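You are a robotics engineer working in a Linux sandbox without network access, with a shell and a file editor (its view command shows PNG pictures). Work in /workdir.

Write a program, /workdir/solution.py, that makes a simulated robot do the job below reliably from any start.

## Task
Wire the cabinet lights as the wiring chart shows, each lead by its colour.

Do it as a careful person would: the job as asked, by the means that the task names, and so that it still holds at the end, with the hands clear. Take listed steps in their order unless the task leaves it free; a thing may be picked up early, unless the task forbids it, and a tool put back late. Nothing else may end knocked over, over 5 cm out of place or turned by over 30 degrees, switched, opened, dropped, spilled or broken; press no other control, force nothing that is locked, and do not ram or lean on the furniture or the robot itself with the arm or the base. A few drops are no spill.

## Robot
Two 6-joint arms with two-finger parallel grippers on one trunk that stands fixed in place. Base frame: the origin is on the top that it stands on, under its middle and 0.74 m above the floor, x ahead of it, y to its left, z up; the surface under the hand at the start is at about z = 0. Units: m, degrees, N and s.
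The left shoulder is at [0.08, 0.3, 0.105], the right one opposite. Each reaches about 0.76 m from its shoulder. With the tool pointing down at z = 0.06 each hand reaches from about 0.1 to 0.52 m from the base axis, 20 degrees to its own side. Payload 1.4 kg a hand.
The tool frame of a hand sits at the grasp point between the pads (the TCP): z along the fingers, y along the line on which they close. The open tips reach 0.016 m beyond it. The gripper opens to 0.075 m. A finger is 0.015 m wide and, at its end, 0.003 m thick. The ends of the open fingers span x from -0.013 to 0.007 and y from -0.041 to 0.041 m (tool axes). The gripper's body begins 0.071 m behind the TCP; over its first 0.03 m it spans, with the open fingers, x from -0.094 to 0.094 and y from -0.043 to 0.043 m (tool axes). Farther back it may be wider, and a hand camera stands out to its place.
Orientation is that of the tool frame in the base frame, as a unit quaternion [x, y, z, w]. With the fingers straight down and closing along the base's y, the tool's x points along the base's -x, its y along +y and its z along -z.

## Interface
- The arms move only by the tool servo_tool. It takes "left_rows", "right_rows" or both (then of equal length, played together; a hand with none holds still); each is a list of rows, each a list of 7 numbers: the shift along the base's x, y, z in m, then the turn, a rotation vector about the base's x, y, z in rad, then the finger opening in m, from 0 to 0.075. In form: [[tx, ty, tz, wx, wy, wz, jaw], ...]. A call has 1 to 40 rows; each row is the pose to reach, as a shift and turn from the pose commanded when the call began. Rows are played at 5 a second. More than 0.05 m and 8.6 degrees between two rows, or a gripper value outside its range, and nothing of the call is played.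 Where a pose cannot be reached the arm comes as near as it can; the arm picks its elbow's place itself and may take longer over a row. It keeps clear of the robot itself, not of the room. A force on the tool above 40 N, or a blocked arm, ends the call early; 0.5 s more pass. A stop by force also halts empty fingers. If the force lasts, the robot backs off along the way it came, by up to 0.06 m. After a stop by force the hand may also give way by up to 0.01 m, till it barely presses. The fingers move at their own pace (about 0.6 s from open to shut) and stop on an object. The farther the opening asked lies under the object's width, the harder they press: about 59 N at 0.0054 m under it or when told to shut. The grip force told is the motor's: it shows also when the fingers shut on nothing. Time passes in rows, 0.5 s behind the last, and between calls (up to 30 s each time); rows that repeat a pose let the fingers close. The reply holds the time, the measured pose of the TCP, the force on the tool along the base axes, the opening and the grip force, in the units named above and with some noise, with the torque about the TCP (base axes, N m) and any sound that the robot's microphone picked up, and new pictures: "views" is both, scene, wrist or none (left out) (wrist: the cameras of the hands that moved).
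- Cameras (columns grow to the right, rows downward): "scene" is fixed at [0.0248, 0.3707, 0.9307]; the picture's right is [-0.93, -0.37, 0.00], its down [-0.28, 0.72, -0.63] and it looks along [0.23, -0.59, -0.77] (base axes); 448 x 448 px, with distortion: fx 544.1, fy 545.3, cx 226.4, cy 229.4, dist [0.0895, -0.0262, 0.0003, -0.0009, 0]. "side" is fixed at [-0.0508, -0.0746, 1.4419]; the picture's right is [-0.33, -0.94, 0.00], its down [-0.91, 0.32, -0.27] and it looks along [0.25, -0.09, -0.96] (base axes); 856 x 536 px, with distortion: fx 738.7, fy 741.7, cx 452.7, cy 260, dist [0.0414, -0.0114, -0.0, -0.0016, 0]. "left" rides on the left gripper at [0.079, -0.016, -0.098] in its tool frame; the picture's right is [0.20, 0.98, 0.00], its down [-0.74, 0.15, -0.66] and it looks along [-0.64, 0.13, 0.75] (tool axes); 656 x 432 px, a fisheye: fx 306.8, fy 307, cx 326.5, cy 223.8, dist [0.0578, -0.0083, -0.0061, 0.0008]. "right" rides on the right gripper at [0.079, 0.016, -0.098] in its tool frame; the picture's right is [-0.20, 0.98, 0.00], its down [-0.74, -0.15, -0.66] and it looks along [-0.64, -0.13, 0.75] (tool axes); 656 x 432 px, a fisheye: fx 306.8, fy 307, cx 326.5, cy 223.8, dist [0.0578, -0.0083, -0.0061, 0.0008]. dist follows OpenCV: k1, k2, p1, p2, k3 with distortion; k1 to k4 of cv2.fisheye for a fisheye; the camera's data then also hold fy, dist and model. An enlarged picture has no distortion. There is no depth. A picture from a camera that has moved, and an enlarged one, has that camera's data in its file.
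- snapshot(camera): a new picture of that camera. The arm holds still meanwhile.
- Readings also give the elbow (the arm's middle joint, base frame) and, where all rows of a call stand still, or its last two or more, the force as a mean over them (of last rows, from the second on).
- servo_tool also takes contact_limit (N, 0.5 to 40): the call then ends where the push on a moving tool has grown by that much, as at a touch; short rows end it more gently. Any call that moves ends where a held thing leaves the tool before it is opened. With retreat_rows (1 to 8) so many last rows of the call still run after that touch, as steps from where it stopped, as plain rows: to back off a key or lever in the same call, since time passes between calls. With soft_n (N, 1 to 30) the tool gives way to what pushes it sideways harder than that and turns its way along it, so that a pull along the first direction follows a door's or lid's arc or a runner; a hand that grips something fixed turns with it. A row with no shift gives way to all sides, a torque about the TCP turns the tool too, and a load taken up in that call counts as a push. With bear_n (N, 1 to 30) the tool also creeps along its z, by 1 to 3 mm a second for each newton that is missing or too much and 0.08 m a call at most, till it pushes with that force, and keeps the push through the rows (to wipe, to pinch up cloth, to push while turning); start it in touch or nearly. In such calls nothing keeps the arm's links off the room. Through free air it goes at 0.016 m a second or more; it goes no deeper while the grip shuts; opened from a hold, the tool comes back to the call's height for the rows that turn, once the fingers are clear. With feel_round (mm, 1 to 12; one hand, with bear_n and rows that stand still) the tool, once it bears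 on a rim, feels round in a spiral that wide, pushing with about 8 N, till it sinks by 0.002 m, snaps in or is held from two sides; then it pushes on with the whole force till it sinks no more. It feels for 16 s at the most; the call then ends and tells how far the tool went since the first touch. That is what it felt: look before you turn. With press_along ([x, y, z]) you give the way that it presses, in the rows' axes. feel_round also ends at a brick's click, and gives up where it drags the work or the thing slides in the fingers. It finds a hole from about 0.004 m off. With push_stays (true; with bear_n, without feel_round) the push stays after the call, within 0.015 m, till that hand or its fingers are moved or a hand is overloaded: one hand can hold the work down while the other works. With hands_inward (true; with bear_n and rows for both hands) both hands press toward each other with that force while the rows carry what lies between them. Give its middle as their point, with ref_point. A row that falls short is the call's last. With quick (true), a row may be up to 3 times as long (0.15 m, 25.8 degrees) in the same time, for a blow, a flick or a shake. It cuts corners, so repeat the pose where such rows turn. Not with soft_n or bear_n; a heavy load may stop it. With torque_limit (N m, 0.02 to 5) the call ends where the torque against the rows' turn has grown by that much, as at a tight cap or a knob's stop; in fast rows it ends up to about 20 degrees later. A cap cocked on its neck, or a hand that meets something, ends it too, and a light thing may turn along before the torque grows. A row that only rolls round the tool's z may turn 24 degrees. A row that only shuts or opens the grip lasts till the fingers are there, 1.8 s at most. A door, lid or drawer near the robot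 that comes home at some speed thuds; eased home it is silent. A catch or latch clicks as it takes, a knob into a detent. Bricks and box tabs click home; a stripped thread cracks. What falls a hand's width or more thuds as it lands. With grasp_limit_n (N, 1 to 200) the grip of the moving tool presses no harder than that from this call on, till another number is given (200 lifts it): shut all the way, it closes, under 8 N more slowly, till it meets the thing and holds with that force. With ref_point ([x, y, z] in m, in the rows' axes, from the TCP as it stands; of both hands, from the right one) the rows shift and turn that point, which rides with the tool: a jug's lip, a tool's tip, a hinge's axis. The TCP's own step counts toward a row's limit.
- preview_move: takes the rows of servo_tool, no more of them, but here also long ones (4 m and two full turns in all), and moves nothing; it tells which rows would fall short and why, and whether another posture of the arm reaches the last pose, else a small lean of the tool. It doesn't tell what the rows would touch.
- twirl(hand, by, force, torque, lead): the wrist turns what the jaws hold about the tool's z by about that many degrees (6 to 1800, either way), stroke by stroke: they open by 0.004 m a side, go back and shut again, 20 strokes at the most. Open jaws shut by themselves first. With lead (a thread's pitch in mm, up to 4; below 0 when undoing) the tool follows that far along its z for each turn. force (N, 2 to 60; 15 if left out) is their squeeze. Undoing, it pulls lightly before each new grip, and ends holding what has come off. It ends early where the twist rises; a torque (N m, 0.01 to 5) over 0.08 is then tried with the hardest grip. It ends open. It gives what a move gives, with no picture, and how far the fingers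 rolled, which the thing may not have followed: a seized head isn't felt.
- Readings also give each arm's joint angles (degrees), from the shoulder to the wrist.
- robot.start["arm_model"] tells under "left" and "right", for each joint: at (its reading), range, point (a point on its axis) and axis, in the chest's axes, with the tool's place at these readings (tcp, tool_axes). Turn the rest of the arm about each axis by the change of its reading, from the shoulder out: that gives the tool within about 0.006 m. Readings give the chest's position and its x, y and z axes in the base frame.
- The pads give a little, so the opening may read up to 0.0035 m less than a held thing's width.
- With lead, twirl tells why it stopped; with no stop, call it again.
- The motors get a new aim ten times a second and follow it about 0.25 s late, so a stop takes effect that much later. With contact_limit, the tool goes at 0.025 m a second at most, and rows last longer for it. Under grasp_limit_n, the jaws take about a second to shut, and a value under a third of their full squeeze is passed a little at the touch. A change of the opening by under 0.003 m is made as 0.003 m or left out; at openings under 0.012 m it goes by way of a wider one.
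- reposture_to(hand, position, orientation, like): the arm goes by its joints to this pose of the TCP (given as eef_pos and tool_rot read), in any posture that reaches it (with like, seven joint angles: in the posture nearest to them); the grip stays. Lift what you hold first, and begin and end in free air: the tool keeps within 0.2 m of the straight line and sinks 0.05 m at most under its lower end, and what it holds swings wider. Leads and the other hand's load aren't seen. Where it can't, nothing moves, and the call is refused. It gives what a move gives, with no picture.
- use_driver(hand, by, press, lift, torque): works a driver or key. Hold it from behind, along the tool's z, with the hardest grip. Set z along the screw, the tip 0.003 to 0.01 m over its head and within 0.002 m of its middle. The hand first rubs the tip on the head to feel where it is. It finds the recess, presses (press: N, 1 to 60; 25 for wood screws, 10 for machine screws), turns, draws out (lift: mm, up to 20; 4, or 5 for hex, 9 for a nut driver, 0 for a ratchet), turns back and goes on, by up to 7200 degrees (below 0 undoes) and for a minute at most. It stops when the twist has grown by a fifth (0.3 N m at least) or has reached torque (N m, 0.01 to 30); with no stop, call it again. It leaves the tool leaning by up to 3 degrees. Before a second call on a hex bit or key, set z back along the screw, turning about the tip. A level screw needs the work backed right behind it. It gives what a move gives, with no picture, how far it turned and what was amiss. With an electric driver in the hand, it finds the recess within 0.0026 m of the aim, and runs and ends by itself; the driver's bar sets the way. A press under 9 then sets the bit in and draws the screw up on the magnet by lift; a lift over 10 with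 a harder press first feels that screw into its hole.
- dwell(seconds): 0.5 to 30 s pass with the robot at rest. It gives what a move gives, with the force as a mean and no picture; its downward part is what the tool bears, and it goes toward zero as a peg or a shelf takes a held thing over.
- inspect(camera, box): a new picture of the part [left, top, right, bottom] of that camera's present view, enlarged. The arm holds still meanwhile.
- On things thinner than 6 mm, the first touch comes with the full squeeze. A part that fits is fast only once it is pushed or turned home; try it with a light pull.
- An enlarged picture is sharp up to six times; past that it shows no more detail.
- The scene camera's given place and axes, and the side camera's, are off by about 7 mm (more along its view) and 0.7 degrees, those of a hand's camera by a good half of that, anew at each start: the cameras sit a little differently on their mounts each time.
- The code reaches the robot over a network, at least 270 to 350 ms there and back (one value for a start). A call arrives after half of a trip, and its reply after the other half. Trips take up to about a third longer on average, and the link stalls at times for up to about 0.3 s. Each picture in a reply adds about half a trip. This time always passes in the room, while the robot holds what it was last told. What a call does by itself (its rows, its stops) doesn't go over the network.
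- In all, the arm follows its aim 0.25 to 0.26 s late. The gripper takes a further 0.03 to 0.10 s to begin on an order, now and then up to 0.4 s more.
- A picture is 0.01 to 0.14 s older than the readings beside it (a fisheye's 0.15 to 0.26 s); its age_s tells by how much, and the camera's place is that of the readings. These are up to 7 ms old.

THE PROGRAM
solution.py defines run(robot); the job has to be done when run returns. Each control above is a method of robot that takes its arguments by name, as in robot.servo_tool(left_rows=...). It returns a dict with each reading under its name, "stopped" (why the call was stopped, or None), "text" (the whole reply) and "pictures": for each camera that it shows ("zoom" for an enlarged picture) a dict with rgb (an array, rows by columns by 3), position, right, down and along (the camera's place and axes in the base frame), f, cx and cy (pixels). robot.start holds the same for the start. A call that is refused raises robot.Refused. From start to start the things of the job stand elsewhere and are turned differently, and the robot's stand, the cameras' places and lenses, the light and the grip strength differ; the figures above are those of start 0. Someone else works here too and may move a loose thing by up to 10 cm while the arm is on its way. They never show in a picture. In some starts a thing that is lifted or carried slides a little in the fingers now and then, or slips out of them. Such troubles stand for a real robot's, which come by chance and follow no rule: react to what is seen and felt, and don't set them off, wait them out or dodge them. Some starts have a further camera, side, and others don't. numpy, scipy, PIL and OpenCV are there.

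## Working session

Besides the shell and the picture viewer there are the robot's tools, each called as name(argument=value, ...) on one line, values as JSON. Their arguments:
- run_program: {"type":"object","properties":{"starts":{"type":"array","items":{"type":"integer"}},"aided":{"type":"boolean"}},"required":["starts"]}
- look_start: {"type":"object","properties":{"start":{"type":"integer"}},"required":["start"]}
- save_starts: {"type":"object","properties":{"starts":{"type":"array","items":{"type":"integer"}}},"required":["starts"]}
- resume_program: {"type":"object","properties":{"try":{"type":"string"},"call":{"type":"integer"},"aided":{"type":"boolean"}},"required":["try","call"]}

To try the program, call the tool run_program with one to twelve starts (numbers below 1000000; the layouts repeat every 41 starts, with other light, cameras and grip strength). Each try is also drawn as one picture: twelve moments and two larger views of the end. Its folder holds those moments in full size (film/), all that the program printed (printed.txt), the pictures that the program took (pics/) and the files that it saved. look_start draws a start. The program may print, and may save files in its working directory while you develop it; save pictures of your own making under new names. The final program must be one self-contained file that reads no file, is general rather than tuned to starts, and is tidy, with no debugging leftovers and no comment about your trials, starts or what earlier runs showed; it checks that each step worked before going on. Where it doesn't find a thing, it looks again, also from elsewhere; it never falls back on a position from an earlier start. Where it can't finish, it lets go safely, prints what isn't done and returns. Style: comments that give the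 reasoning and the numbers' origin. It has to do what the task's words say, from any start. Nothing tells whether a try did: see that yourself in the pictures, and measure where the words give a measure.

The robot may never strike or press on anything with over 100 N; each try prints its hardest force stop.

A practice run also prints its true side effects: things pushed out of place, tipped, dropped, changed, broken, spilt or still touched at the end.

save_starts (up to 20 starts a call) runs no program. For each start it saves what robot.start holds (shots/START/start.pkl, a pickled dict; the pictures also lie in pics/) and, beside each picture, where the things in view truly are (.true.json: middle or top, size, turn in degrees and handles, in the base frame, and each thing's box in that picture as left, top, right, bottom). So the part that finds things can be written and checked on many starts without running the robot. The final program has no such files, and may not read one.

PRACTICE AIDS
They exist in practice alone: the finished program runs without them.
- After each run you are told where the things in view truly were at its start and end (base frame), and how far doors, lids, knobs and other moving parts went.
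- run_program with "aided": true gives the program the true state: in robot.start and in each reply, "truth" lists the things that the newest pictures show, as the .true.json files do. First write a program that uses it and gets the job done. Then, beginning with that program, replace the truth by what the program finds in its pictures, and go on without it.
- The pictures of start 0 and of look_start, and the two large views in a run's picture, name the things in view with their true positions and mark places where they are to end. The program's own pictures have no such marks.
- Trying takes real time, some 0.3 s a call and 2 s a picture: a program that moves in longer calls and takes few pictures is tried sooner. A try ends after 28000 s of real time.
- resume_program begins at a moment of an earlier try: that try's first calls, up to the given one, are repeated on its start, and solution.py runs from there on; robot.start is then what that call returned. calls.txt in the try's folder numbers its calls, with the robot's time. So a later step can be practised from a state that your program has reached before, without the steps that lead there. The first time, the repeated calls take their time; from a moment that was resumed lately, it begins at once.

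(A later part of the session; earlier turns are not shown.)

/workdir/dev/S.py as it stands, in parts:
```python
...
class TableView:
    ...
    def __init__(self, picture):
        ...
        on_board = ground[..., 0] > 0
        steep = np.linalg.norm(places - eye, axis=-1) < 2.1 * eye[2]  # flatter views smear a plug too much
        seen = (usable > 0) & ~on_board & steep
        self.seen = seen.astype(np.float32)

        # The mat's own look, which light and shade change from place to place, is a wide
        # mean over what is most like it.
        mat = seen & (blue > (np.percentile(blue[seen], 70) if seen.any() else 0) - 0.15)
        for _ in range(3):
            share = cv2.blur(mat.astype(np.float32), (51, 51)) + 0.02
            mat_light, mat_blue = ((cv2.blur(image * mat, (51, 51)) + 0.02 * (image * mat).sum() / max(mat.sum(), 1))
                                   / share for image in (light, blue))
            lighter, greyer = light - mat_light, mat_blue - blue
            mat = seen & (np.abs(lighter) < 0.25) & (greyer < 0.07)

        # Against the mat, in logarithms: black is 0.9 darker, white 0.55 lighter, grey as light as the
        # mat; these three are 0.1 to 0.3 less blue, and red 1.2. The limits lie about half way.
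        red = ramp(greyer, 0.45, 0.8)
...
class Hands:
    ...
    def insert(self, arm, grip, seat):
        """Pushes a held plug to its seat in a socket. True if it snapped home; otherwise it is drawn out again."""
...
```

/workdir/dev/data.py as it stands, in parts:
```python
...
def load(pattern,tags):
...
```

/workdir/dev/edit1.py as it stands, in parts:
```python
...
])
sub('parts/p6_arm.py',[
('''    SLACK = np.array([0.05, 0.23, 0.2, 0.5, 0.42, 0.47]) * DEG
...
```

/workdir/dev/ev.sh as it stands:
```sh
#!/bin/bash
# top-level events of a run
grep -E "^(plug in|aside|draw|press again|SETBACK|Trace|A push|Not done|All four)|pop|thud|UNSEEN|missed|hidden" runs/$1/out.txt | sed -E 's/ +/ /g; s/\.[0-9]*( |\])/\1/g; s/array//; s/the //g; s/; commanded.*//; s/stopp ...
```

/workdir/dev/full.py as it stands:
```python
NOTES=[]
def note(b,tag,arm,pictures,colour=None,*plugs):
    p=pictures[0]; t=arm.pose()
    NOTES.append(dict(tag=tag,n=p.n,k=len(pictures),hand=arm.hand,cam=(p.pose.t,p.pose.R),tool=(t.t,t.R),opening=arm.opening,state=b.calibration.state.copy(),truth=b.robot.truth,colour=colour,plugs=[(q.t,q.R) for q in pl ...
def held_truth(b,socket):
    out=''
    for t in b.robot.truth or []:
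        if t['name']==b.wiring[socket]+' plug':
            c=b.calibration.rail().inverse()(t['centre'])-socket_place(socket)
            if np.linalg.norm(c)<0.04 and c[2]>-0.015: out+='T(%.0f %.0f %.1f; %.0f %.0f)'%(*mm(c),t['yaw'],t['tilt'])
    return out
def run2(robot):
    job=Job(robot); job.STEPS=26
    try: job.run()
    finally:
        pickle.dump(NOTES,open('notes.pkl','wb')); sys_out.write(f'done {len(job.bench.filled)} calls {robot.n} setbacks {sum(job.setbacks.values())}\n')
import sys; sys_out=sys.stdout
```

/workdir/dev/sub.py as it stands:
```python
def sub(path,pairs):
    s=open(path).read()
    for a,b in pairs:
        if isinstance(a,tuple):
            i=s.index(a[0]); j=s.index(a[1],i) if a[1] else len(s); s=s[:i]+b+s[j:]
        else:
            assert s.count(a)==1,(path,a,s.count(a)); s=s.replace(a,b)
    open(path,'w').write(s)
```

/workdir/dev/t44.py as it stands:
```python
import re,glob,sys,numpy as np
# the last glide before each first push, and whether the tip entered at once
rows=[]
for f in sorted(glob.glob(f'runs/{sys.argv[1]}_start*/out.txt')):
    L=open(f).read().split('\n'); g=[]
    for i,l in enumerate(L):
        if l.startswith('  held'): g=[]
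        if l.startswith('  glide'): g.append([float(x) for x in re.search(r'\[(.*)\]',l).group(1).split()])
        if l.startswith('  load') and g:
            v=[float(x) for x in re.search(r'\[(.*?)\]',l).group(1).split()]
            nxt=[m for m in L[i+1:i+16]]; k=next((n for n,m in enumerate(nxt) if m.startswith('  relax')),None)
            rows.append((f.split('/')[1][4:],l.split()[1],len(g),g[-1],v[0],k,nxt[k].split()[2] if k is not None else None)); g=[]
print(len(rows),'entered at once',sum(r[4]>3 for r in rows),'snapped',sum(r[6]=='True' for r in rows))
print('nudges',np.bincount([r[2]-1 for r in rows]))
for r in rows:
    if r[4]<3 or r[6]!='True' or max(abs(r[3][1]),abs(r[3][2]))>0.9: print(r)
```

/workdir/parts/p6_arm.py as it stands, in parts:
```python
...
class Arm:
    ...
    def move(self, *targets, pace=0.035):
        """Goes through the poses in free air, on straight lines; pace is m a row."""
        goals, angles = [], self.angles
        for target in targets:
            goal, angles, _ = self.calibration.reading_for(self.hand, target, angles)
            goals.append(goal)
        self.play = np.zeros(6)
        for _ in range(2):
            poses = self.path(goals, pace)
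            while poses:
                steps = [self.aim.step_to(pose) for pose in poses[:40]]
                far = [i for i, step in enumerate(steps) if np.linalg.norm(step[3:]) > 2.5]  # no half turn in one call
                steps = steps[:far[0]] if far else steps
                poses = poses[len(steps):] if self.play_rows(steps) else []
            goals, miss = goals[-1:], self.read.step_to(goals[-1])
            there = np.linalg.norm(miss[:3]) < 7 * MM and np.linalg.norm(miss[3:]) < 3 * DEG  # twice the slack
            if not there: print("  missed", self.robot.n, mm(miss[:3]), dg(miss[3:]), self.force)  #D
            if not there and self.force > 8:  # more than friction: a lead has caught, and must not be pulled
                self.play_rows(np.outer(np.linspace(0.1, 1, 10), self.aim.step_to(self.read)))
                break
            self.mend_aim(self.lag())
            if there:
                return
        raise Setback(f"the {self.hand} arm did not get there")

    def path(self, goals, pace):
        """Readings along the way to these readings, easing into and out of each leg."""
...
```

```bash
cd /workdir && for s in 0 5 7 40 14 6; do echo == $s; bash dev/ev.sh 022_start$s 100 | grep -v "^plug in"; done; python dev/t44.py 022 2>&1 | tail -15 | cut -c1-200; grep -h "shut" runs/022*/out.txt | grep -v SETB | awk '{printf "%.1f ", $2*1000}'
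```

```text
== 0
 missed 18 [ 3 -0 6] [ 0 -1 -0] 0.8124038404635961
aside 24 grey black [-87 122] hold 2 0 right -0 to 0 [-187 122] -0 False
SETBACK 124 grey plug has moved in fingers.
aside 134 white red [-153 -251] hold 2 0 right -0 to 0 [-187 -231] -0 False
 UNSEEN 290 right 0 0.0
All four leads are wired as chart shows.
== 5
aside 24 grey black [-107 109] hold 2 0 left -0 to 0 [-187 249] -0 False
aside 75 grey black [-49 17] hold 2 0 left -0 to 0 [-187 117] -0 False
aside 125 grey None [-119 197] hold 14 0 left -0 to 0 [-97 237] -0 False
aside 141 red white [-146 -50] hold 2 0 right -0 to 0 [ -97 -100] -0 False
aside 159 red white [-88 37] hold 2 0 left -0 to 0 [-187 -20] -0 False
aside 249 grey None [-130 211] hold 10 0 left -0 to 0 [-97 251] -0 True
draw 300 grey [-177 131] crossed 2 hold 19 0 left to [-161 242] -50.0
aside 346 red None [-236 80] hold 2 0 left -0 to 0 [-187 40] -0 False
aside 359 red None [-188 30] hold 2 0 left -0 to 13 [-128 -105] -25 False
All four leads are wired as chart shows.
== 7
aside 23 black grey [-19 281] hold 2 0 right 180 to 3 [-188 358] -25 False
 UNSEEN 25 right 0 28.6
SETBACK 87 something is in left hand's way.
 missed 88 [-6 19 1] [4 1 0] 6.353739056650029
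draw 168 black [-183 353] crossed 4 hold 11 0 right to [-194 246] 0.0
aside 360 red white [-62 -26] hold 2 0 right -0 to 0 [-187 -80] -0 False
 missed 367 [ 2 -1 -10] [-0 -0 0] 2.027313493271329
 missed 368 [ 0 -1 -8] [-0 -0 0] 1.004987562112089
SETBACK 368 right arm did not get there.
 missed 369 [-0 0 -7] [ 0 0 -0 ] 1.772004514666935
 missed 370 [-0 0 -7] [ 0 0 -0 ] 1.705872210923198
A push at LONG BAR IN broke off: right arm was  4 (right hand): force on tool passed its limit at 42
aside 467 red None [-124 -103 ] hold 2 0 right -0 to 0 [ -67 -120] -0 False
All four leads are wired as chart shows.
== 40
aside 21 grey black [-63 120] hold 2 0 right -0 to 0 [-187 60] -0 False
aside 40 grey black [-53 215] hold 2 0 right -0 to 0 [-37 255] -0 False
aside 95 grey black [-157 5 ] hold 2 0 right 180 to 4 [-196 32] -75 False
draw 107 black [-152 291] crossed 8 hold 15 0 right to [-210 158] 25.0
aside 122 grey black [-164 -8] hold 2 0 right -0 to 0 [-187 11] -0 True
 missed 228 [-7 22 0] [5 1 0] 6.191930232165088
 missed 229 [ 9 -16 3] [-4 -1 -0] 3.374907406137241
SETBACK 229 left arm did not get there.
aside 276 white red [-148 -171] hold 2 0 right -0 to 0 [ -97 -151] -0 False
aside 292 white red [-106 -267] hold 2 0 right -0 to 0 [-187 -307] -0 False
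All four leads are wired as chart shows.
== 14
aside 27 black grey [-20 275] hold 2 0 right -0 to 0 [-187 364] -0 False
 missed 41 [-6 -2 -2] [0 0 0] 3.003331483536241
 missed 46 [ 0 -7 3] [-1 -0 -0] 4.249705872175156
SETBACK 55 grey plug has moved in fingers.
 missed 219 [-3 -7 2] [ 0 1 -0] 1.3638181696985856
aside 247 white red [ -24 -255] hold 2 0 right -0 to 0 [ -37 -155] -0 False
aside 264 white red [ -74 -344] hold 2 0 right -0 to 0 [-187 -320] -0 False
 missed 272 [ 4 -5 1 ] [-1 -1 0] 5.849786320883866
 missed 273 [ 5 -4 1 ] [-1 -1 0] 7.829431652425353
SETBACK 273 right arm did not get there.
 missed 275 [-2 2 7] [ 0 0 -0] 2.7477263328068173
 missed 303 [ 4 -3 4] [-0 -1 0] 5.6964901474504455
aside 344 white red [ -75 -217] hold 2 0 right -0 to 0 [ -67 -157] -0 False
aside 430 white None [-207 -72] hold 2 0 right 180 to 9 [-188 -107] 25 False
aside 446 white None [-227 -73 ] hold 2 0 right -0 to 0 [-187 -33] -0 False
All four leads are wired as chart shows.
== 6
aside 25 black grey [-58 290 ] hold 2 0 left -0 to 0 [-187 284] -0 False
aside 182 white red [ -78 -216] hold 2 0 right -0 to 0 [ -67 -156] -0 False
 UNSEEN 316 right 0 1.7
SETBACK 355 white plug has moved in fingers.
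aside 365 white None [-82 -59 ] hold 6 0 right -0 to 0 [ -37 -100] -0 False
All four leads are wired as chart shows.
68 entered at once 64 snapped 61
nudges [ 0  2 24 28  5  5  1  3]
('start14', '128', 4, [1.3, 0.6, 0.4], 1.0, 0, 'False')
('start14', '141', 4, [-1.6, 0.2, -0.6], 0.8, 0, 'False')
('start6', '215', 2, [1.3, 0.5, 0.2], 3.6, 7, 'False')
('start6', '235', 4, [0.0, 0.0, 0.5], 0.2, 0, 'False')
('start6', '247', 3, [-0.5, -0.5, -0.4], 4.7, 7, 'False')
('start7', '64', 8, [0.1, 3.0, 1.8], 5.6, 2, 'True')
('start7', '397', 3, [0.9, 0.4, 0.4], 7.2, 8, 'False')
('start9', '149', 5, [0.1, -0.7, -0.1], -1.2, 0, 'False')
11.6 11.2 11.6 11.6 11.4 11.4 11.6 11.6 11.6 11.6 11.2 11.4 11.2 11.2 11.7 11.7 11.2 11.7 11.9 11.4 11.9 11.4 11.4 11.9 11.4 11.4 11.6 3.0 3.0 3.3 1.3 11.6 11.9 11.6 6.9 3.0 11.9 11.6 3.0 11.9 11.9 11.9 11.9 11.9 11.9 11.9 11.9 11.9 11.6 11.9 11.6 11.6 11.8 11.5 11.8 11.5 3.1 11.5 11.8 11.5 12.7 11.5 11.5 11.5 11.2 11.8 11.8 11.5 11.6 11.2 11.4 11.2 3.1 11.4 11.7 11.6 11.6 2.9 11.6 2.4 11.6 11.9 11.9 11.6 11.6 11.7 11.4 11.7 11.4 11.7 11.7 11.4 11.7 11.4 11.4 6.0 11.7 11.8 11.2 11.5 11.5 2.2 11.8 11.5 11.8 11.2 11.5 11.2 11.5 11.2 11.6 11.6 11.4 11.4 11.6 11.8 11.2 11.4 11.6 1.8 2.8 11.6 
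```

```bash
cd /workdir && python - <<'E'
import cv2,numpy as np
ims=[cv2.imread(f'runs/022_start{s}/film.png')[600:1000,120:520] for s in (0,5,7,40,14,6)]
cv2.imwrite('dev/m.png',np.concatenate([np.concatenate(ims[:3],1),np.concatenate(ims[3:],1)]))
E
ls runs/022_start6/film | head -20
```

```text
00_0s.png
01_35s.png
02_62s.png
03_99s.png
04_125s.png
05_175s.png
06_217s.png
07_306s.png
08_382s.png
09_527s.png
10_620s.png
11_705s.png
```

View /workdir/dev/m.png

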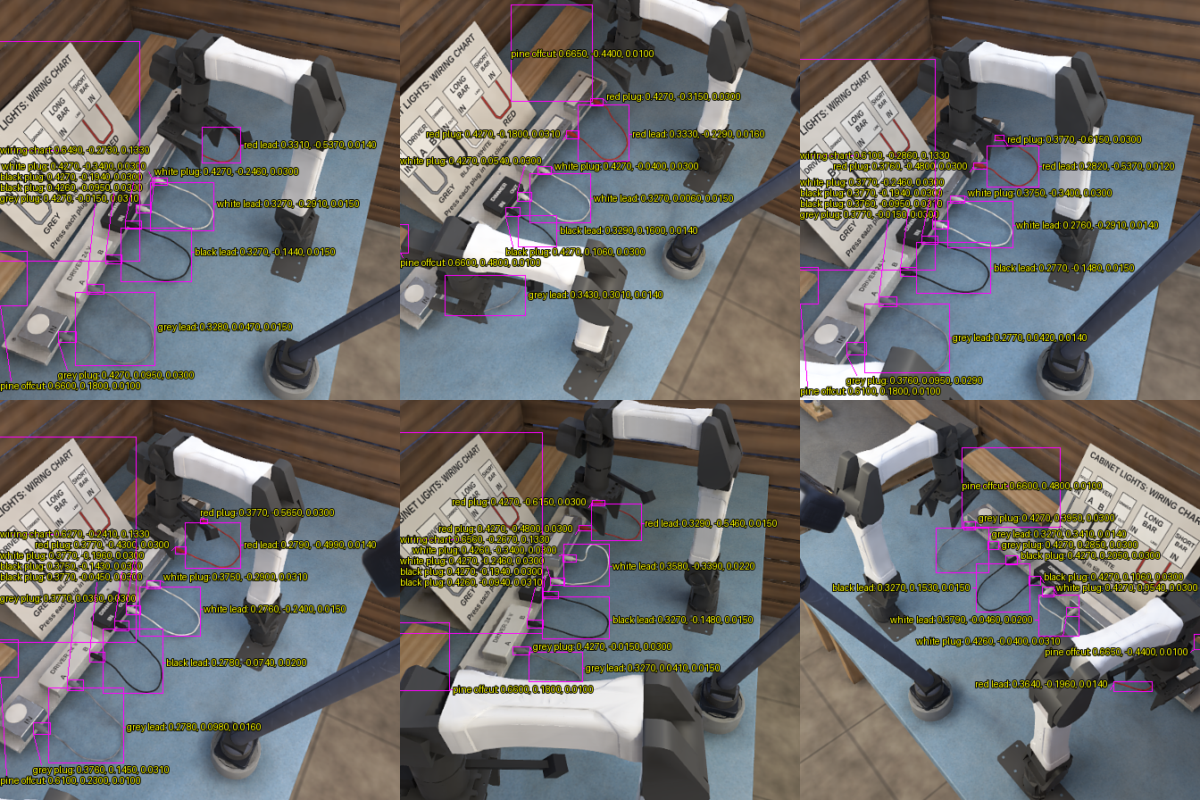

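```bash
cd /workdir && sed -n '/^plug in 3[0-9][0-9] white/,+22p' runs/022_start7/out.txt | cut -c1-230 | tail -16; echo; grep -n -B3 -A3 "missed 367" runs/022_start7/out.txt | cut -c1-200; grep -B4 -A3 "missed 228" runs/022_start40/out.txt | cut -c1-200;  grep -B8 -A3 "SETBACK 87" runs/022_start7/out.txt | cut -c1-200
```

```text
  squeezed 0.011
  held 388 0.82 [0.5 0.2 0.1] [0.5 0.2 0.1] [0.  0.1 0.1]
  glide 391 [8.1 0.3 0.1]
  glide 392 [ 3.7 -1.   0.8]
  glide 393 [0.9 0.4 0.4]
  mouth 394 [ 1.8  0.5 -0.7]
  push 395 5 0.0 [ 4.9 -0.3  1. ] [ 0.2 -0.3 -0.1] T(-8 4 1.5; -90 87)
  push 396 11 0.0 [9.2 0.1 1.1] [ 0.5 -0.5  0. ] T(-5 4 1.5; -90 87)
  load 397 [ 7.2 -0.1 -0. ] [-2.  -0.2 -1.2]
  push 398 16 0.0 [12.   1.5  0.5] [0.8 0.  0.1] T(-4 4 1.5; -90 86)
  push 399 20 0.0 [15.4  2.1 -1.8] [ 1.1 -0.  -0.3] T(-1 4 0.5; -90 91)
  push 400 23 0.0 [15.9  2.3 -2.2] [ 1.2  0.8 -0.4] T(-1 4 0.5; -90 91)
  push 401 20 3.0 [15.8  2.4 -0.8] [ 1.1  0.7 -0.3] T(-1 4 0.5; -90 91)
  push 402 23 6.0 [16.1  2.6 -0.8] [ 1.2  0.8 -0.3] T(-1 4 0.5; -90 90)
  push 403 20 -3.0 [15.1  2.2 -3. ] [ 1.1  0.5 -0.4] T(-1 4 0.5; -90 91)
  text 404 stopped in row 4 (right hand): the force on the tool passed its limit at 42 N (the readings are from after the stop); the commanded pose is now the measured one

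267-  glide 365 [ 0.5 -0.1 -0.8]
268-  shut 0.0118
269-  text 367 right hand out of reach, approached as far as the arm can: row 16 (row 16: the arm would meet the robot's body; short by 0.009 m and 0.0 degrees)
270:  missed 367 [  2.   -1.8 -10.7] [-0.2 -0.2  0.4] 2.027313493271329
271-  text 368 right hand out of reach, approached as far as the arm can: row 1 (row 1: the arm would meet the robot's body; short by 0.003 m and 0.0 degrees)
272-  missed 368 [ 0.4 -1.  -8.2] [-0.1 -0.   0.4] 1.004987562112089
273-SETBACK 368 Setback: the right arm did not get there.
  glide 224 [ 0.7  0.  -1.1]
  glide end 225 [ 0.4 -0.1 -0.7]
  shut 0.0127
  squeezed 0.0109
  missed 228 [-7.4 22.9  0.3] [5.8 1.6 0.4] 6.191930232165088
  missed 229 [  9.  -16.9   3.1] [-4.2 -1.6 -0.7] 3.374907406137241
SETBACK 229 Setback: the left arm did not get there.
  costs [('grey', 0, False), ('red', 2, False), ('white', 2, False)]
  clutter [0.0, 0.0]
plug in 79 grey [-117.6  102.5] DRIVER A left 22.0 0.028 False
  hover 81 0.49 [ 0.4 -1.1  0.2] 2.0
  low 83 0.54 [0.  0.2 0.6] [-1.9 -0.7 -0.6]
  glide 84 [ 3.1 -5.5 -1.8]
  glide 85 [ 2.5 -5.4 -1.1]
  glide 86 [ 1.7 -5.8 -1. ]
  glide end 87 [ 2.2 -5.4 -0.6]
SETBACK 87 Setback: something is in the left hand's way.
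  missed 88 [-6.8 19.1  1.4] [4.6 1.5 0.4] 6.353739056650029
  costs [('black', 1, True), ('grey', 0, False), ('red', 2, False), ('white', 1, False)]
plugs 93 grey [(0.97, -116.0, 100.0, -69)]
```

```bash
cd /workdir && cat dev/t40.py | head -30; python - <<'E'
import pickle,numpy as np
np.set_printoptions(suppress=True,linewidth=200,precision=1)
for run,rng in (('022_start40',range(218,232)),('022_start7',range(80,90))):
    L=pickle.load(open(f'runs/{run}/log.pkl','rb'))
    for n in rng:
        name,k,o=L[n]
        if name=='servo_tool':
            rows=np.array(k.get('left_rows',k.get('right_rows')))
            print(run,n,len(rows),(rows[-1,:3]*1000),np.degrees(rows[-1,3:6]),'J',np.array(o['left_joint angles'])[[0,1,3,4,5,6]],'F',np.array(o['left_wrist_force']),np.array(o['left_wrist_torque'])*10,np.array(o['left_eef_pos'])*1000)
    print(L[0][2]['arm_model']['left']['range'])
E
```

```text
from data import *
import sys
# commanded joint step against the joints' real turn, call by call
def rows(run,lo=0,hi=10**6):
    L=pickle.load(open(f'/workdir/runs/{run}/log.pkl','rb')); st=L[0][2]
    ch={h:Chain(st,h) for h in HANDS}; last={h:(read_pose(st,h),np.array(st[h+'_joint angles'])[Chain.JOINTS]*DEG) for h in HANDS}
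    for i,(name,k,o) in enumerate(L):
        if name!='servo_tool': continue
        h='left' if 'left_rows' in k else 'right'; r=np.array(k[h+'_rows']); now=(read_pose(o,h),np.array(o[h+'_joint angles'])[Chain.JOINTS]*DEG)
        J=ch[h].forward(last[h][1])[2]
        if lo<=i<=hi: yield i,h,len(r),joint_turns(J,r[-1,:6])/DEG,joint_turns(J,last[h][0].step_to(now[0]))/DEG,now[1]/DEG,o
        last[h]=now
if __name__=='__main__':
  for a in sys.argv[1:]:
    run,rng=a.split(':'); print(a)
    for i,h,n,c,t,q,o in rows(run,*map(int,rng.split('-'))): print(i,h[0],n,'cmd',c.round(2),'got',t.round(2),np.round(o[h+'_wrist_force'],0))
022_start40 218 26 [ -84.8 -449.8 -122.4] [ -9.9 -16.4 -82. ] J [69.9 27.6 86.8 45.2 90.8  0.8] F [ 0.3 -0.5  2.6] [ 0.5 -0.2  0.5] [ 210.2 -105.4   51.6]
022_start40 220 6 [  0.9   1.9 -24.9] [-0.4 -0.1 -1.4] J [69.6 28.1 91.9 39.3 90.1 -0.6] F [-0.8  0.4  1.6] [ 1.2 -0.2  0.6] [ 210.7 -103.4   27.3]
022_start40 223 7 [ 3.1 -0.7 -5.4] [0.5 0.2 0.4] J [69.4 29.2 91.6 38.9 90.1 -0.9] F [-2.4  5.7  0.8] [-0.2  0.1  0.4] [ 212.9 -104.1   21.2]
022_start40 224 4 [ 0.5  0.  -1.5] [0.2 0.1 0.1] J [69.4 29.4 91.4 39.1 90.  -0.9] F [-1.5  5.   4.9] [-0.5  0.2  0.5] [ 212.8 -104.1   20.8]
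022_start40 225 3 [ 0.7 -0.  -1.1] [0.1 0.  0.1] J [69.2 29.7 90.8 39.8 89.5 -0.9] F [-2.8  5.3  7.3] [-0.7  0.8  0.2] [ 213.2 -104.    20.4]
022_start40 226 1 [0. 0. 0.] [0. 0. 0.] J [69.1 29.6 91.  39.4 89.  -1. ] F [-0.6 -1.1  8.5] [0.6 0.3 0.6] [ 212.8 -104.9   20.7]
022_start40 227 1 [0. 0. 0.] [0. 0. 0.] J [69.  29.8 90.7 39.6 89.  -1. ] F [-3.   4.5  4.5] [-0.1 -0.5 -0.1] [ 212.9 -105.3   20.6]
022_start40 228 25 [ 83.4 144.5  63.6] [ 0.3  0.5 72.5] J [ 49.7  13.2  99.2  50.1 102.9  50.6] F [ 1.7 -5.9 -0.8] [-1.2  0.  -0.7] [306.4  15.5  83.4]
022_start40 229 4 [-7.9 20.7 -0.6] [5.2 1.7 0.7] J [ 49.5  13.4  98.8  60.2 107.   50.5] F [-2.5  1.7 -1.5] [-0.4  0.1  0.1] [290.   55.3  80.6]
022_start40 230 9 [ -1.1   2.6 -56.9] [0.7 0.1 0.5] J [ 49.3  16.5 108.1  49.2 107.2  50.7] F [-0.2 -0.7  0. ] [0.1 0.4 0.2] [287.6  61.   24.2]
022_start40 231 1 [0. 0. 0.] [0. 0. 0.] J [ 49.2  16.5 108.1  49.2 107.2  50.7] F [-1.3  1.1  0.6] [0.2 0.7 0.5] [288.1  61.7  24.1]
[[-148.0, 173.0], [-88.0, 118.0], [0.0, 0.0], [2.0, 175.0], [-88.0, 88.0], [2.0, 178.0], [-118.0, 118.0]]
022_start7 80 26 [ -43.3 -515.  -122.3] [ -9.1 -15.5 -82.1] J [66.7 43.9 60.  53.4 89.4 -5.5] F [0.1 0.2 1.2] [0.3 0.3 0.3] [ 263.3 -165.4   56. ]
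022_start7 82 6 [ -2.4  -3.8 -26.3] [-0.8 -0.3  2.1] J [67.2 43.9 66.5 46.8 89.8 -4.1] F [ 1.8 -2.5  7.5] [ 0.6  1.8 -0.9] [ 258.1 -165.7   27.8]
022_start7 85 7 [ 3.  -5.4 -0.2] [-0.5 -0.2  0.1] J [67.2 44.7 65.2 48.  89.8 -4.1] F [-3.8  8.7  4.9] [ 0.6  0.8 -0.9] [ 258.7 -166.    27.1]
022_start7 86 7 [ 2.5 -5.3 -1.1] [-0.4 -0.2  0. ] J [67.1 45.7 63.4 49.6 89.8 -4.1] F [-0.7  0.2 12.8] [ 1.5  2.5 -1. ] [ 259.6 -165.7   26.8]
022_start7 87 7 [ 1.6 -5.7 -1. ] [-0.5 -0.2 -0.1] J [67.2 46.4 62.1 50.7 89.8 -4.1] F [ 0.4  2.3 14.1] [ 2.   2.5 -1.2] [ 259.1 -166.2   26.4]
022_start7 88 7 [-9.5  3.7 71.1] [ 0.8  0.2 -0.7] J [68.1 46.5 47.1 61.1 89.7 -3.8] F [-2.6  5.6 -1.5] [-0.3  0.3 -0.6] [ 257.1 -184.2   95.6]
022_start7 89 4 [-6.9 17.5  2.9] [4.  1.6 0. ] J [68.1 46.8 45.  67.1 89.9 -3.9] F [-0.1 -1.3  0.7] [-0.5  0.  -0.3] [ 250.9 -167.2   97.9]
[[-148.0, 173.0], [-88.0, 118.0], [0.0, 0.0], [2.0, 175.0], [-88.0, 88.0], [2.0, 178.0], [-118.0, 118.0]]
```

```bash
cd /workdir && grep -A22 "text 404 stopped" runs/022_start7/out.txt | cut -c1-140; grep -h relax runs/022_start7/out.txt | cut -c1-100 | head -5
```

```text
  text 404 stopped in row 4 (right hand): the force on the tool passed its limit at 42 N (the readings are from after the stop); the command
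A push at LONG BAR IN broke off: the right arm was stopped in row 4 (right hand): the force on the tool passed its limit at 42 N (the readin
  relax 405 False [10.5 -1.7 -1.1] T(-2 4 -1.5; -88 96)
  held 407 0.81 [-0.4  0.1 -0.1] [-0.4  0.   0.1] [0.  0.4 0.2]
  glide 410 [ 9.  -1.8  0.8]
  glide 411 [ 2.4 -0.8  0.6]
  glide 412 [ 1.5  0.5 -0. ]
  mouth 413 [ 2.7 -0.7 -1.2]
  push 414 5 0.0 [6.5 1.1 0.6] [ 0.3 -0.5 -0.1] T(-7 4 1.5; -91 88)
  push 415 11 0.0 [9.5 0.5 0.5] [ 0.5 -0.3  0.2] T(-5 4 1.5; -90 87)
  load 416 [7.2 0.  1.2] [-1.9 -0.4 -0.4]
  push 417 16 0.0 [12.4  2.  -1. ] [ 0.8 -0.3 -0.1] T(-3 4 0.5; -90 89)
  text 418 heard: snap
  push 418 20 0.0 [15.6  2.5 -0.9] [ 1.  -0.1 -0.2] T(-1 4 0.5; -91 89)
  relax 419 True [12.  -0.3 -0.9] T(-1 4 0.5; -90 90)
  check 425 LONG BAR IN 0.83 [-0.8  0.6  1.1] [-0.   2.5 -0.4] T(-1 4 0.5; -90 90)
  costs [('red', 0, False)]
plugs 428 red [(1.0, -90.0, -123.0, -15), (1.0, -133.0, -89.0, -3)]
  clutter [0.0, 0.0]
plug in 429 red [ -89.8 -122.7] SHORT BAR IN right 22.0 0.028 False
  hover 431 1.0 [-0.1  0.4 -0.4] -0.2
  low 433 0.82 [0.4 0.  0.5] [-0.4 -1.5  0.9]
  glide 434 [ 1.4 -0.1 -5.2]
  relax 66 True [10.8  0.  -0.2] T(0 5 -0.5; -91 93)
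  relax 117 True [11.7  0.1  0.2] T(1 5 0.5; -90 90)
  relax 156 True [12.1  0.9 -0.4] T(2 6 0.5; -90 90)
  relax 206 True [12.   1.2  0.5] T(-0 5 1.5; -90 87)
  relax 344 True [12.5  1.1 -0.7] T(1 5 -0.5; -90 92)
```

```bash
cd /workdir && python - <<'E'
import sys; sys.path.insert(0,'dev')
from sub import sub
sub('parts/p6_arm.py',[("        for _ in range(2):\n            poses = self.path","        for _ in range(3):\n            poses = self.path")])
E
bash dev/build.sh dev/full.py && python -c "import solution"
```

```text
(no output)
```

run_program(starts=[9,10,34,18,2,3,4,8,11,13,15,17], aided=true)

```text
start 9: the program ran to its end; ended at 2473 s after 1482 calls; force stops 0; side effects: lt grey lead is still touched; picture: runs/025_start9/film.png
truly, at the start (base frame, m): grey lead middle [0.185, -0.033, 0.003]; grey plug middle [0.232, 0.07, 0.006], turned -50.0 degrees; grey plug middle [0.295, -0.007, 0.006], turned -50.0 degrees; black lead middle [0.171, 0.036, 0.002]; black plug middle [0.21, 0.141, 0.006], turned -47.0 degrees; black plug middle [0.278, 0.068, 0.006], turned -47.0 degrees; white lead middle [0.442, -0.366, 0.002]; white plug middle [0.443, -0.253, 0.006], turned -26.0 degrees; white plug middle [0.532, -0.298, 0.006], turned -27.0 degrees; red lead middle [0.302, -0.223, 0.002]; red plug middle [0.35, -0.121, 0.006], turned -52.0 degrees; red plug middle [0.412, -0.2, 0.006], turned -52.0 degrees; pine offcut middle [0.233, 0.488, 0.01], turned -47.0 degrees; wiring chart middle [0.568, 0.147, 0.133], turned -48.0 degrees
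truly, at the end (base frame, m): grey lead middle [0.084, 0.132, 0.002]; grey plug middle [0.132, 0.246, 0.006], turned -50.0 degrees; grey plug middle [0.149, 0.181, 0.006], turned -20.0 degrees; black lead middle [0.229, 0.027, 0.017]; black plug middle [0.263, 0.129, 0.03], turned -46.0 degrees; black plug middle [0.333, 0.058, 0.03], turned -44.0 degrees; white lead middle [0.332, -0.082, 0.014]; white plug middle [0.37, 0.022, 0.03], turned -45.0 degrees; white plug middle [0.436, -0.045, 0.03], turned -44.0 degrees; red lead middle [0.515, -0.263, 0.013]; red plug middle [0.535, -0.144, 0.03], turned -45.0 degrees; red plug middle [0.631, -0.239, 0.029], turned -45.0 degrees; pine offcut middle [0.233, 0.488, 0.01], turned -47.0 degrees; wiring chart middle [0.568, 0.147, 0.133], turned -48.0 degrees
done 6 calls 1482 setbacks 12
real 6456 cpu 439

start 10: the simulator could not run this start; take another

start 34: the program ran to its end; ended at 812 s after 407 calls; force stops 0; side effects: none; picture: runs/025_start34/film.png
truly, at the start (base frame, m): grey lead middle [0.203, -0.247, 0.002]; grey plug middle [0.257, -0.147, 0.006], turned -55.0 degrees; grey plug middle [0.315, -0.228, 0.006], turned -55.0 degrees; black lead middle [0.23, 0.037, 0.002]; black plug middle [0.32, 0.105, 0.006], turned -79.0 degrees; black plug middle [0.339, 0.007, 0.006], turned -79.0 degrees; white lead middle [0.231, -0.529, 0.002]; white plug middle [0.339, -0.498, 0.006], turned -100.0 degrees; white plug middle [0.322, -0.597, 0.006], turned -100.0 degrees; red lead middle [0.169, -0.357, 0.002]; red plug middle [0.275, -0.317, 0.006], turned -90.0 degrees; red plug middle [0.264, -0.416, 0.006], turned -97.0 degrees; pine offcut middle [0.61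, 0.18, 0.01], turned -92.0 degrees
truly, at the end (base frame, m): grey lead middle [0.277, 0.041, 0.015]; grey plug middle [0.377, 0.095, 0.03], turned -91.0 degrees; grey plug middle [0.377, -0.015, 0.031], turned -89.0 degrees; black lead middle [0.277, -0.144, 0.015]; black plug middle [0.377, -0.095, 0.03], turned -91.0 degrees; black plug middle [0.377, -0.194, 0.03], turned -90.0 degrees; white lead middle [0.277, -0.292, 0.013]; white plug middle [0.376, -0.246, 0.029], turned -90.0 degrees; white plug middle [0.376, -0.34, 0.029], turned -90.0 degrees; red lead middle [0.283, -0.535, 0.015]; red plug middle [0.377, -0.48, 0.03], turned -90.0 degrees; red plug middle [0.377, -0.615, 0.03], turned -89.0 degrees; wiring chart middle [0.618, -0.272, 0.133], turned -94.0 degrees; pine offcut middle [0.61, 0.18, 0.01], turned -92.0 degrees
done 8 calls 407 setbacks 0
real 2991 cpu 192

start 18: the program ran to its end; ended at 924 s after 469 calls; force stops 0; side effects: none; picture: runs/025_start18/film.png
truly, at the start (base frame, m): grey lead middle [0.233, 0.07, 0.002]; grey plug middle [0.324, 0.137, 0.006], turned -80.0 degrees; grey plug middle [0.341, 0.038, 0.006], turned -80.0 degrees; black lead middle [0.176, 0.248, 0.002]; black plug middle [0.262, 0.321, 0.006], turned -76.0 degrees; black plug middle [0.286, 0.224, 0.006], turned -76.0 degrees; white lead middle [0.182, -0.296, 0.002]; white plug middle [0.284, -0.248, 0.006], turned -91.0 degrees; white plug middle [0.283, -0.348, 0.006], turned -91.0 degrees; red lead middle [0.305, 0.035, 0.003]; red plug middle [0.415, 0.057, 0.006], turned -105.0 degrees; red plug middle [0.389, -0.04, 0.006], turned -105.0 degrees; pine offcut middle [0.665, -0.44, 0.01], turned -87.0 degrees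; pine offcut middle [0.66, 0.48, 0.01], turned -92.0 degrees; wiring chart middle [0.647, 0.01, 0.133], turned -90.0 degrees
truly, at the end (base frame, m): grey lead middle [0.327, 0.338, 0.014]; grey plug middle [0.427, 0.395, 0.03], turned -90.0 degrees; grey plug middle [0.427, 0.285, 0.03], turned -90.0 degrees; black lead middle [0.327, 0.153, 0.015]; black plug middle [0.427, 0.205, 0.03], turned -90.0 degrees; black plug middle [0.427, 0.106, 0.03], turned -89.0 degrees; white lead middle [0.327, 0.009, 0.015]; white plug middle [0.427, 0.054, 0.03], turned -90.0 degrees; white plug middle [0.427, -0.04, 0.03], turned -90.0 degrees; red lead middle [0.329, -0.248, 0.013]; red plug middle [0.427, -0.18, 0.03], turned -90.0 degrees; red plug middle [0.426, -0.315, 0.029], turned -90.0 degrees; pine offcut middle [0.665, -0.44, 0.01], turned -87.0 degrees; pine offcut middle [0.66, 0.48, 0.01], turned -92.0 degrees
done 8 calls 469 setbacks 2
real 3088 cpu 175

start 2: the simulator could not run this start; take another

start 3: the program ran to its end; ended at 902 s after 444 calls; force stops 0; side effects: none; picture: runs/025_start3/film.png
truly, at the start (base frame, m): grey lead middle [0.274, 0.061, 0.002]; grey plug middle [0.33, 0.159, 0.006], turned -56.0 degrees; grey plug middle [0.386, 0.077, 0.006], turned -56.0 degrees; black lead middle [0.175, 0.305, 0.002]; black plug middle [0.287, 0.295, 0.006], turned -122.0 degrees; black plug middle [0.235, 0.209, 0.006], turned -122.0 degrees; white lead middle [0.225, -0.204, 0.002]; white plug middle [0.337, -0.188, 0.006], turned -108.0 degrees; white plug middle [0.305, -0.283, 0.006], turned -108.0 degrees; red lead middle [0.163, -0.052, 0.003]; red plug middle [0.241, 0.029, 0.006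], turned -71.0 degrees; red plug middle [0.274, -0.066, 0.006], turned -70.0 degrees; pine offcut middle [0.665, -0.44, 0.01], turned -87.0 degrees; pine offcut middle [0.66, 0.48, 0.01], turned -92.0 degrees; wiring chart middle [0.66, 0.002, 0.133], turned -89.0 degrees
truly, at the end (base frame, m): grey lead middle [0.328, 0.337, 0.013]; grey plug middle [0.427, 0.395, 0.029], turned -90.0 degrees; grey plug middle [0.427, 0.285, 0.03], turned -89.0 degrees; black lead middle [0.327, 0.153, 0.013]; black plug middle [0.427, 0.205, 0.03], turned -89.0 degrees; black plug middle [0.425, 0.105, 0.029], turned -88.0 degrees; white lead middle [0.327, 0.007, 0.014]; white plug middle [0.427, 0.054, 0.03], turned -90.0 degrees; white plug middle [0.427, -0.04, 0.03], turned -90.0 degrees; red lead middle [0.329, -0.248, 0.013]; red plug middle [0.427, -0.18, 0.03], turned -91.0 degrees; red plug middle [0.427, -0.315, 0.03], turned -90.0 degrees; pine offcut middle [0.665, -0.44, 0.01], turned -87.0 degrees; pine offcut middle [0.66, 0.48, 0.01], turned -92.0 degrees
done 8 calls 444 setbacks 0
real 3836 cpu 179

start 4: the program ran to its end; ended at 1119 s after 552 calls; force stops 0; side effects: none; picture: runs/025_start4/film.png
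truly, at the start (base frame, m): grey lead middle [0.289, 0.101, 0.002]; grey plug middle [0.381, 0.166, 0.006], turned -81.0 degrees; grey plug middle [0.396, 0.067, 0.006], turned -81.0 degrees; black lead middle [0.261, 0.282, 0.002]; black plug middle [0.372, 0.301, 0.006], turned -107.0 degrees; black plug middle [0.344, 0.205, 0.006], turned -107.0 degrees; white lead middle [0.176, -0.218, 0.002]; white plug middle [0.288, -0.207, 0.006], turned -111.0 degrees; white plug middle [0.252, -0.3, 0.006], turned -111.0 degrees; red lead middle [0.236, -0.087, 0.002]; red plug middle [0.328, -0.022, 0.006], turned -81.0 degrees; red plug middle [0.343, -0.121, 0.006], turned -81.0 degrees; pine offcut middle [0.665, -0.44, 0.01], turned -87.0 degrees; pine offcut middle [0.66, 0.48, 0.01], turned -92.0 degrees; wiring chart middle [0.663, 0.017, 0.133], turned -87.0 degrees
truly, at the end (base frame, m): grey lead middle [0.327, 0.34, 0.014]; grey plug middle [0.427, 0.395, 0.03], turned -90.0 degrees; grey plug middle [0.427, 0.285, 0.03], turned -89.0 degrees; black lead middle [0.327, 0.153, 0.014]; black plug middle [0.427, 0.205, 0.03], turned -90.0 degrees; black plug middle [0.427, 0.106, 0.03], turned -89.0 degrees; white lead middle [0.362, -0.033, 0.024]; white plug middle [0.426, 0.054, 0.03], turned 91.0 degrees; white plug middle [0.355, -0.046, 0.01], turned 81.0 degrees; red lead middle [0.364, -0.193, 0.023]; red plug middle [0.426, -0.179, 0.03], turned -92.0 degrees; red plug middle [0.426, -0.314, 0.03], turned -93.0 degrees; pine offcut middle [0.665, -0.44, 0.01], turned -87.0 degrees; pine offcut middle [0.66, 0.48, 0.01], turned -92.0 degrees
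done 7 calls 552 setbacks 9
real 3644 cpu 177

start 8: the simulator could not run this start; take another

start 11: the simulator could not run this start; take another

start 13: the simulator could not run this start; take another

start 15: the program ran to its end; ended at 873 s after 417 calls; force stops 0; side effects: none; picture: runs/025_start15/film.png
truly, at the start (base frame, m): grey lead middle [0.233, -0.251, 0.002]; grey plug middle [0.326, -0.187, 0.006], turned -82.0 degrees; grey plug middle [0.34, -0.286, 0.006], turned -82.0 degrees; black lead middle [0.296, 0.113, 0.002]; black plug middle [0.406, 0.088, 0.006], turned -129.0 degrees; black plug middle [0.344, 0.011, 0.006], turned -129.0 degrees; white lead middle [0.266, -0.533, 0.002]; white plug middle [0.378, -0.544, 0.006], turned -122.0 degrees; white plug middle [0.325, -0.629, 0.006], turned -122.0 degrees; red lead middle [0.276, -0.34, 0.002]; red plug middle [0.397, -0.329, 0.006], turned -124.0 degrees; red plug middle [0.342, -0.412, 0.006], turned -124.0 degrees; wiring chart middle [0.672, -0.3, 0.133], turned -92.0 degrees; pine offcut middle [0.66, 0.18, 0.01], turned -92.0 degrees
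truly, at the end (base frame, m): grey lead middle [0.328, 0.037, 0.016]; grey plug middle [0.427, 0.095, 0.03], turned -90.0 degrees; grey plug middle [0.427, -0.015, 0.03], turned -90.0 degrees; black lead middle [0.327, -0.144, 0.015]; black plug middle [0.427, -0.095, 0.03], turned -91.0 degrees; black plug middle [0.427, -0.194, 0.03], turned -90.0 degrees; white lead middle [0.327, -0.293, 0.015]; white plug middle [0.427, -0.246, 0.03], turned -90.0 degrees; white plug middle [0.427, -0.34, 0.031], turned -89.0 degrees; red lead middle [0.333, -0.57, 0.015]; red plug middle [0.427, -0.48, 0.03], turned -90.0 degrees; red plug middle [0.427, -0.615, 0.03], turned -90.0 degrees; wiring chart middle [0.672, -0.3, 0.133], turned -92.0 degrees; pine offcut middle [0.66, 0.18, 0.01], turned -92.0 degrees
done 8 calls 417 setbacks 0
real 3002 cpu 167

start 17: the simulator could not run this start; take another
```

```bash
cd /workdir; ls runs | grep 025; ls -la runs/025_start10 runs/025_start2 2>&1 | head -20; free -g; df -h /workdir /tmp | cat; du -sh runs; echo; bash dev/ev.sh 025_start4 120
```

```text
025_start10
025_start11
025_start13
025_start15
025_start17
025_start18
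025_start2
025_start3
025_start34
025_start4
025_start8
025_start9
runs/025_start10:
total 140
drwxr-xr-x  4 agent agent   4096 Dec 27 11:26 .
drwxr-xr-x 61 agent agent   4096 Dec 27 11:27 ..
drwxr-xr-x  2 agent agent  20480 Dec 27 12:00 .link
-rw-r--r--  1 agent agent      0 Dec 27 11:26 out.txt
drwxr-xr-x  2 agent agent   4096 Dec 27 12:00 pics
-rw-r--r--  1 agent agent      0 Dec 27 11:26 printed.txt
-rw-r--r--  1 agent agent 108839 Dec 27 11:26 solution.py

runs/025_start2:
total 132
drwxr-xr-x  4 agent agent   4096 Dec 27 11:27 .
drwxr-xr-x 61 agent agent   4096 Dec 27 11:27 ..
drwxr-xr-x  2 agent agent  12288 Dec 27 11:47 .link
-rw-r--r--  1 agent agent      0 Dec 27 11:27 out.txt
drwxr-xr-x  2 agent agent   4096 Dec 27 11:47 pics
-rw-r--r--  1 agent agent      0 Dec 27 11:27 printed.txt
-rw-r--r--  1 agent agent 108839 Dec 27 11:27 solution.py
               total        used        free      shared  buff/cache   available
Mem:               3           0           3           0           0           3
Swap:              0           0           0
Filesystem      Size  Used Avail Use% Mounted on
/dev/vda        252G   10G   72G  13% /
/dev/vda        252G   10G   72G  13% /
7.2G	runs

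aside 38 black grey [-53 276] hold 2 0 left -0 to 0 [-187 264] -0 False
plug in 53 grey [-43 149] SPOT IN left 22 0 False
plug in 89 grey [-69 101] DRIVER A left 22 0 False
plug in 129 black [-87 187] DIMMER IN left 22 0 False
plug in 167 black [-187 289] DRIVER B left 22 0 True
aside 208 white red [-137 -232] hold 2 0 right -0 to 0 [-67 -92] -0 False
plug in 222 red [ -80 -138] SHORT BAR IN right 22 0 False
plug in 259 red [-110 -40] LONG BAR LINK right 22 0 False
plug in 294 white [ -64 -121] DIMMER OUT right 22 0 False
 missed 325 [-0 7 -3] [1 0 1] 5.970762095411272
draw 336 white [-179 -288] crossed 18 hold 23 0 right to [-81 -72] 0.0
draw 348 white [-163 -212] crossed 13 hold 18 0 right to [-49 -68] 25.0
SETBACK 353 fingers did not shut on what they should.
draw 359 white [-161 -210] crossed 13 hold 18 0 right to [-42 -70] 25.0
SETBACK 364 fingers did not shut on what they should.
SETBACK 369 no hand reaches a white plug.
SETBACK 372 no hand reaches a white plug.
SETBACK 375 no hand reaches a white plug.
SETBACK 378 no hand reaches a white plug.
aside 382 white None [-160 -209] hold 8 0 right 180 to 3 [-68 -75] -25 False
plug in 398 white [-69 -62] LONG BAR IN right 22 0 True
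SETBACK 410 white plug has moved in fingers.
plug in 419 white [-80 -57] LONG BAR IN right 22 0 True
SETBACK 431 white plug has moved in fingers.
aside 438 white None [-81 -59] hold 2 0 right -0 to 0 [-38 -45] -25 True
aside 450 white None [-54 -68] hold 8 0 right -0 to 0 [-37 -28] -0 False
aside 463 white None [-53 -85] hold 4 0 right -0 to 0 [-38 -50] -25 False
aside 477 white None [-45 -74] hold 4 0 right -0 to 0 [-38 -40 ] -25 False
aside 490 white None [-48 -70] hold 4 0 right -0 to 0 [-38 -35] -25 False
 missed 499 [-0 -0 8 ] [ 0 -0 -0] 1.849324200890693
aside 505 white None [-45 -75] hold 12 0 left -0 to 0 [-38 -41] -25 False
plug in 521 white [ -42 -121] LONG BAR IN right 22 0 True
SETBACK 548 white plug has moved in fingers.
Not done: LONG BAR IN.
```

```bash
cd /workdir && bash dev/ev.sh 025_start9 100 | grep -v UNSEEN | head -50; echo; bash dev/ev.sh 025_start18 100 | grep -v "^plug in"
```

```text
aside 346 black grey [-37 243] hold 2 0 left 180 to 0 [-187 284] -0 True
 missed 353 [ 0 -4 -31] [-0 -0 0] 2.3430749027719964
 missed 354 [ 0 -4 -30] [-0 -0 0] 1.1575836902790224
 missed 355 [ 0 -4 -30] [-0 -0 0] 1.077032961426901
SETBACK 355 left arm did not get there.
 missed 356 [ 0 -0 -26] [ 0 -0 -0] 1.1
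 missed 357 [ 0 -0 -26] [ 0 -0 -0] 1.445683229480096
 missed 358 [ 0 -0 -26] [ 0 -0 -0] 1.6552945357246849
SETBACK 362 left arm was  5 (left hand): arm was blocked (arm near robot's body)
aside 389 grey None [-57 165] hold 2 0 left -0 to 0 [-37 205] -0 False
aside 418 grey None [-40 205] hold 2 0 right -0 to 4 [-37 245] -0 False
plug in 438 grey [-40 247] SPOT IN right 30 0 False
 missed 477 [ 3 -6 -2 ] [-1 -1 -0] 2.958039891549808
SETBACK 514 grey plug does not go in.
 missed 515 [-20 -20 -18 ] [-0 -0 -0 ] 5.616048432839589
 missed 516 [-20 -20 -18 ] [-0 -0 -0 ] 5.562373594069351
 missed 517 [-20 -20 -18 ] [-0 -0 -0 ] 5.77148161220323
aside 529 red white [-111 -55 ] hold 2 0 right -0 to 0 [ -97 -100] -0 False
plug in 544 white [-139 -205] DIMMER OUT right 22 0 False
plug in 603 white [-130 -244] LONG BAR IN right 22 0 False
plug in 640 red [-123 -154 ] SHORT BAR IN right 36 0 False
SETBACK 652 red plug has moved in fingers.
SETBACK 698 no hand reaches a grey plug.
plug in 708 red [-116 -347 ] SHORT BAR IN right 36 0 False
 missed 737 [-9 -3 8] [-0 3 0] 2.2
 missed 738 [ 1 -0 8] [-0 0 0] 2.580697580112788
plug in 749 red [-108 -99 ] LONG BAR LINK right 22 0 False
SETBACK 830 no hand reaches a grey plug.
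draw 844 grey [-63 98] crossed 9 hold 14 0 left to [-185 175] 25.0
SETBACK 850 fingers did not shut on what they should.
draw 865 grey [-66 102] crossed 8 hold 13 0 left to [-168 195] 0.0
aside 893 grey black [-117 143] hold 2 0 left -0 to 0 [-37 223] -0 False
plug in 913 black [-34 134] DIMMER IN left 22 0 False
SETBACK 993 no hand reaches a black plug.
SETBACK 1061 no hand reaches a black plug.
aside 1092 black None [-226 284] hold 12 0 left 180 to 0 [-37 184] -0 True
 missed 1100 [122 68 2] [ 5 -5 -99] 5.593746508378798
aside 1114 grey black [ -8 209] hold 4 0 left -0 to 0 [-37 269] -0 True
plug in 1132 black [-178 252] DRIVER B right 22 0 True
SETBACK 1166 right arm was  16 (right hand): arm was blocked (arm near robot's body)
SETBACK 1286 no hand reaches a grey plug.
SETBACK 1364 no hand reaches a grey plug.
aside 1470 grey None [-28 271] hold 8 0 right -0 to 2 [-38 316] 25 False
 missed 1480 [-0 -6 6] [-1 -0 -0] 4.678675026115834
Not done: SPOT IN, DRIVER A.

 UNSEEN 11 left 0 0.0
aside 37 black grey [-162 306] hold 2 0 left -0 to 0 [-187 244] -0 False
draw 89 grey [-115 61] crossed 8 hold 11 0 left to [-142 186] 0.0
draw 102 grey [-131 130] crossed 8 hold 11 0 left to [-145 257] 0.0
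aside 155 red black [-24 74] hold 2 0 left -0 to 0 [-37 40] -0 False
SETBACK 161 something is in left hand's way.
 missed 162 [-11 4 10] [1 1 0] 1.8055470085267789
aside 170 red black [-25 76] hold 2 0 left -0 to 0 [-37 40] -0 False
SETBACK 176 something is in left hand's way.
 missed 177 [-11 6 8] [1 2 0] 2.6248809496813377
aside 185 red black [-23 75] hold 2 0 left -0 to 0 [-37 40] -0 False
 missed 195 [-4 1 5] [0 0 0] 2.179449471770337
aside 279 white red [-140 -267] hold 2 0 right -0 to 0 [-187 -227] -0 False
All four leads are wired as chart shows.
```

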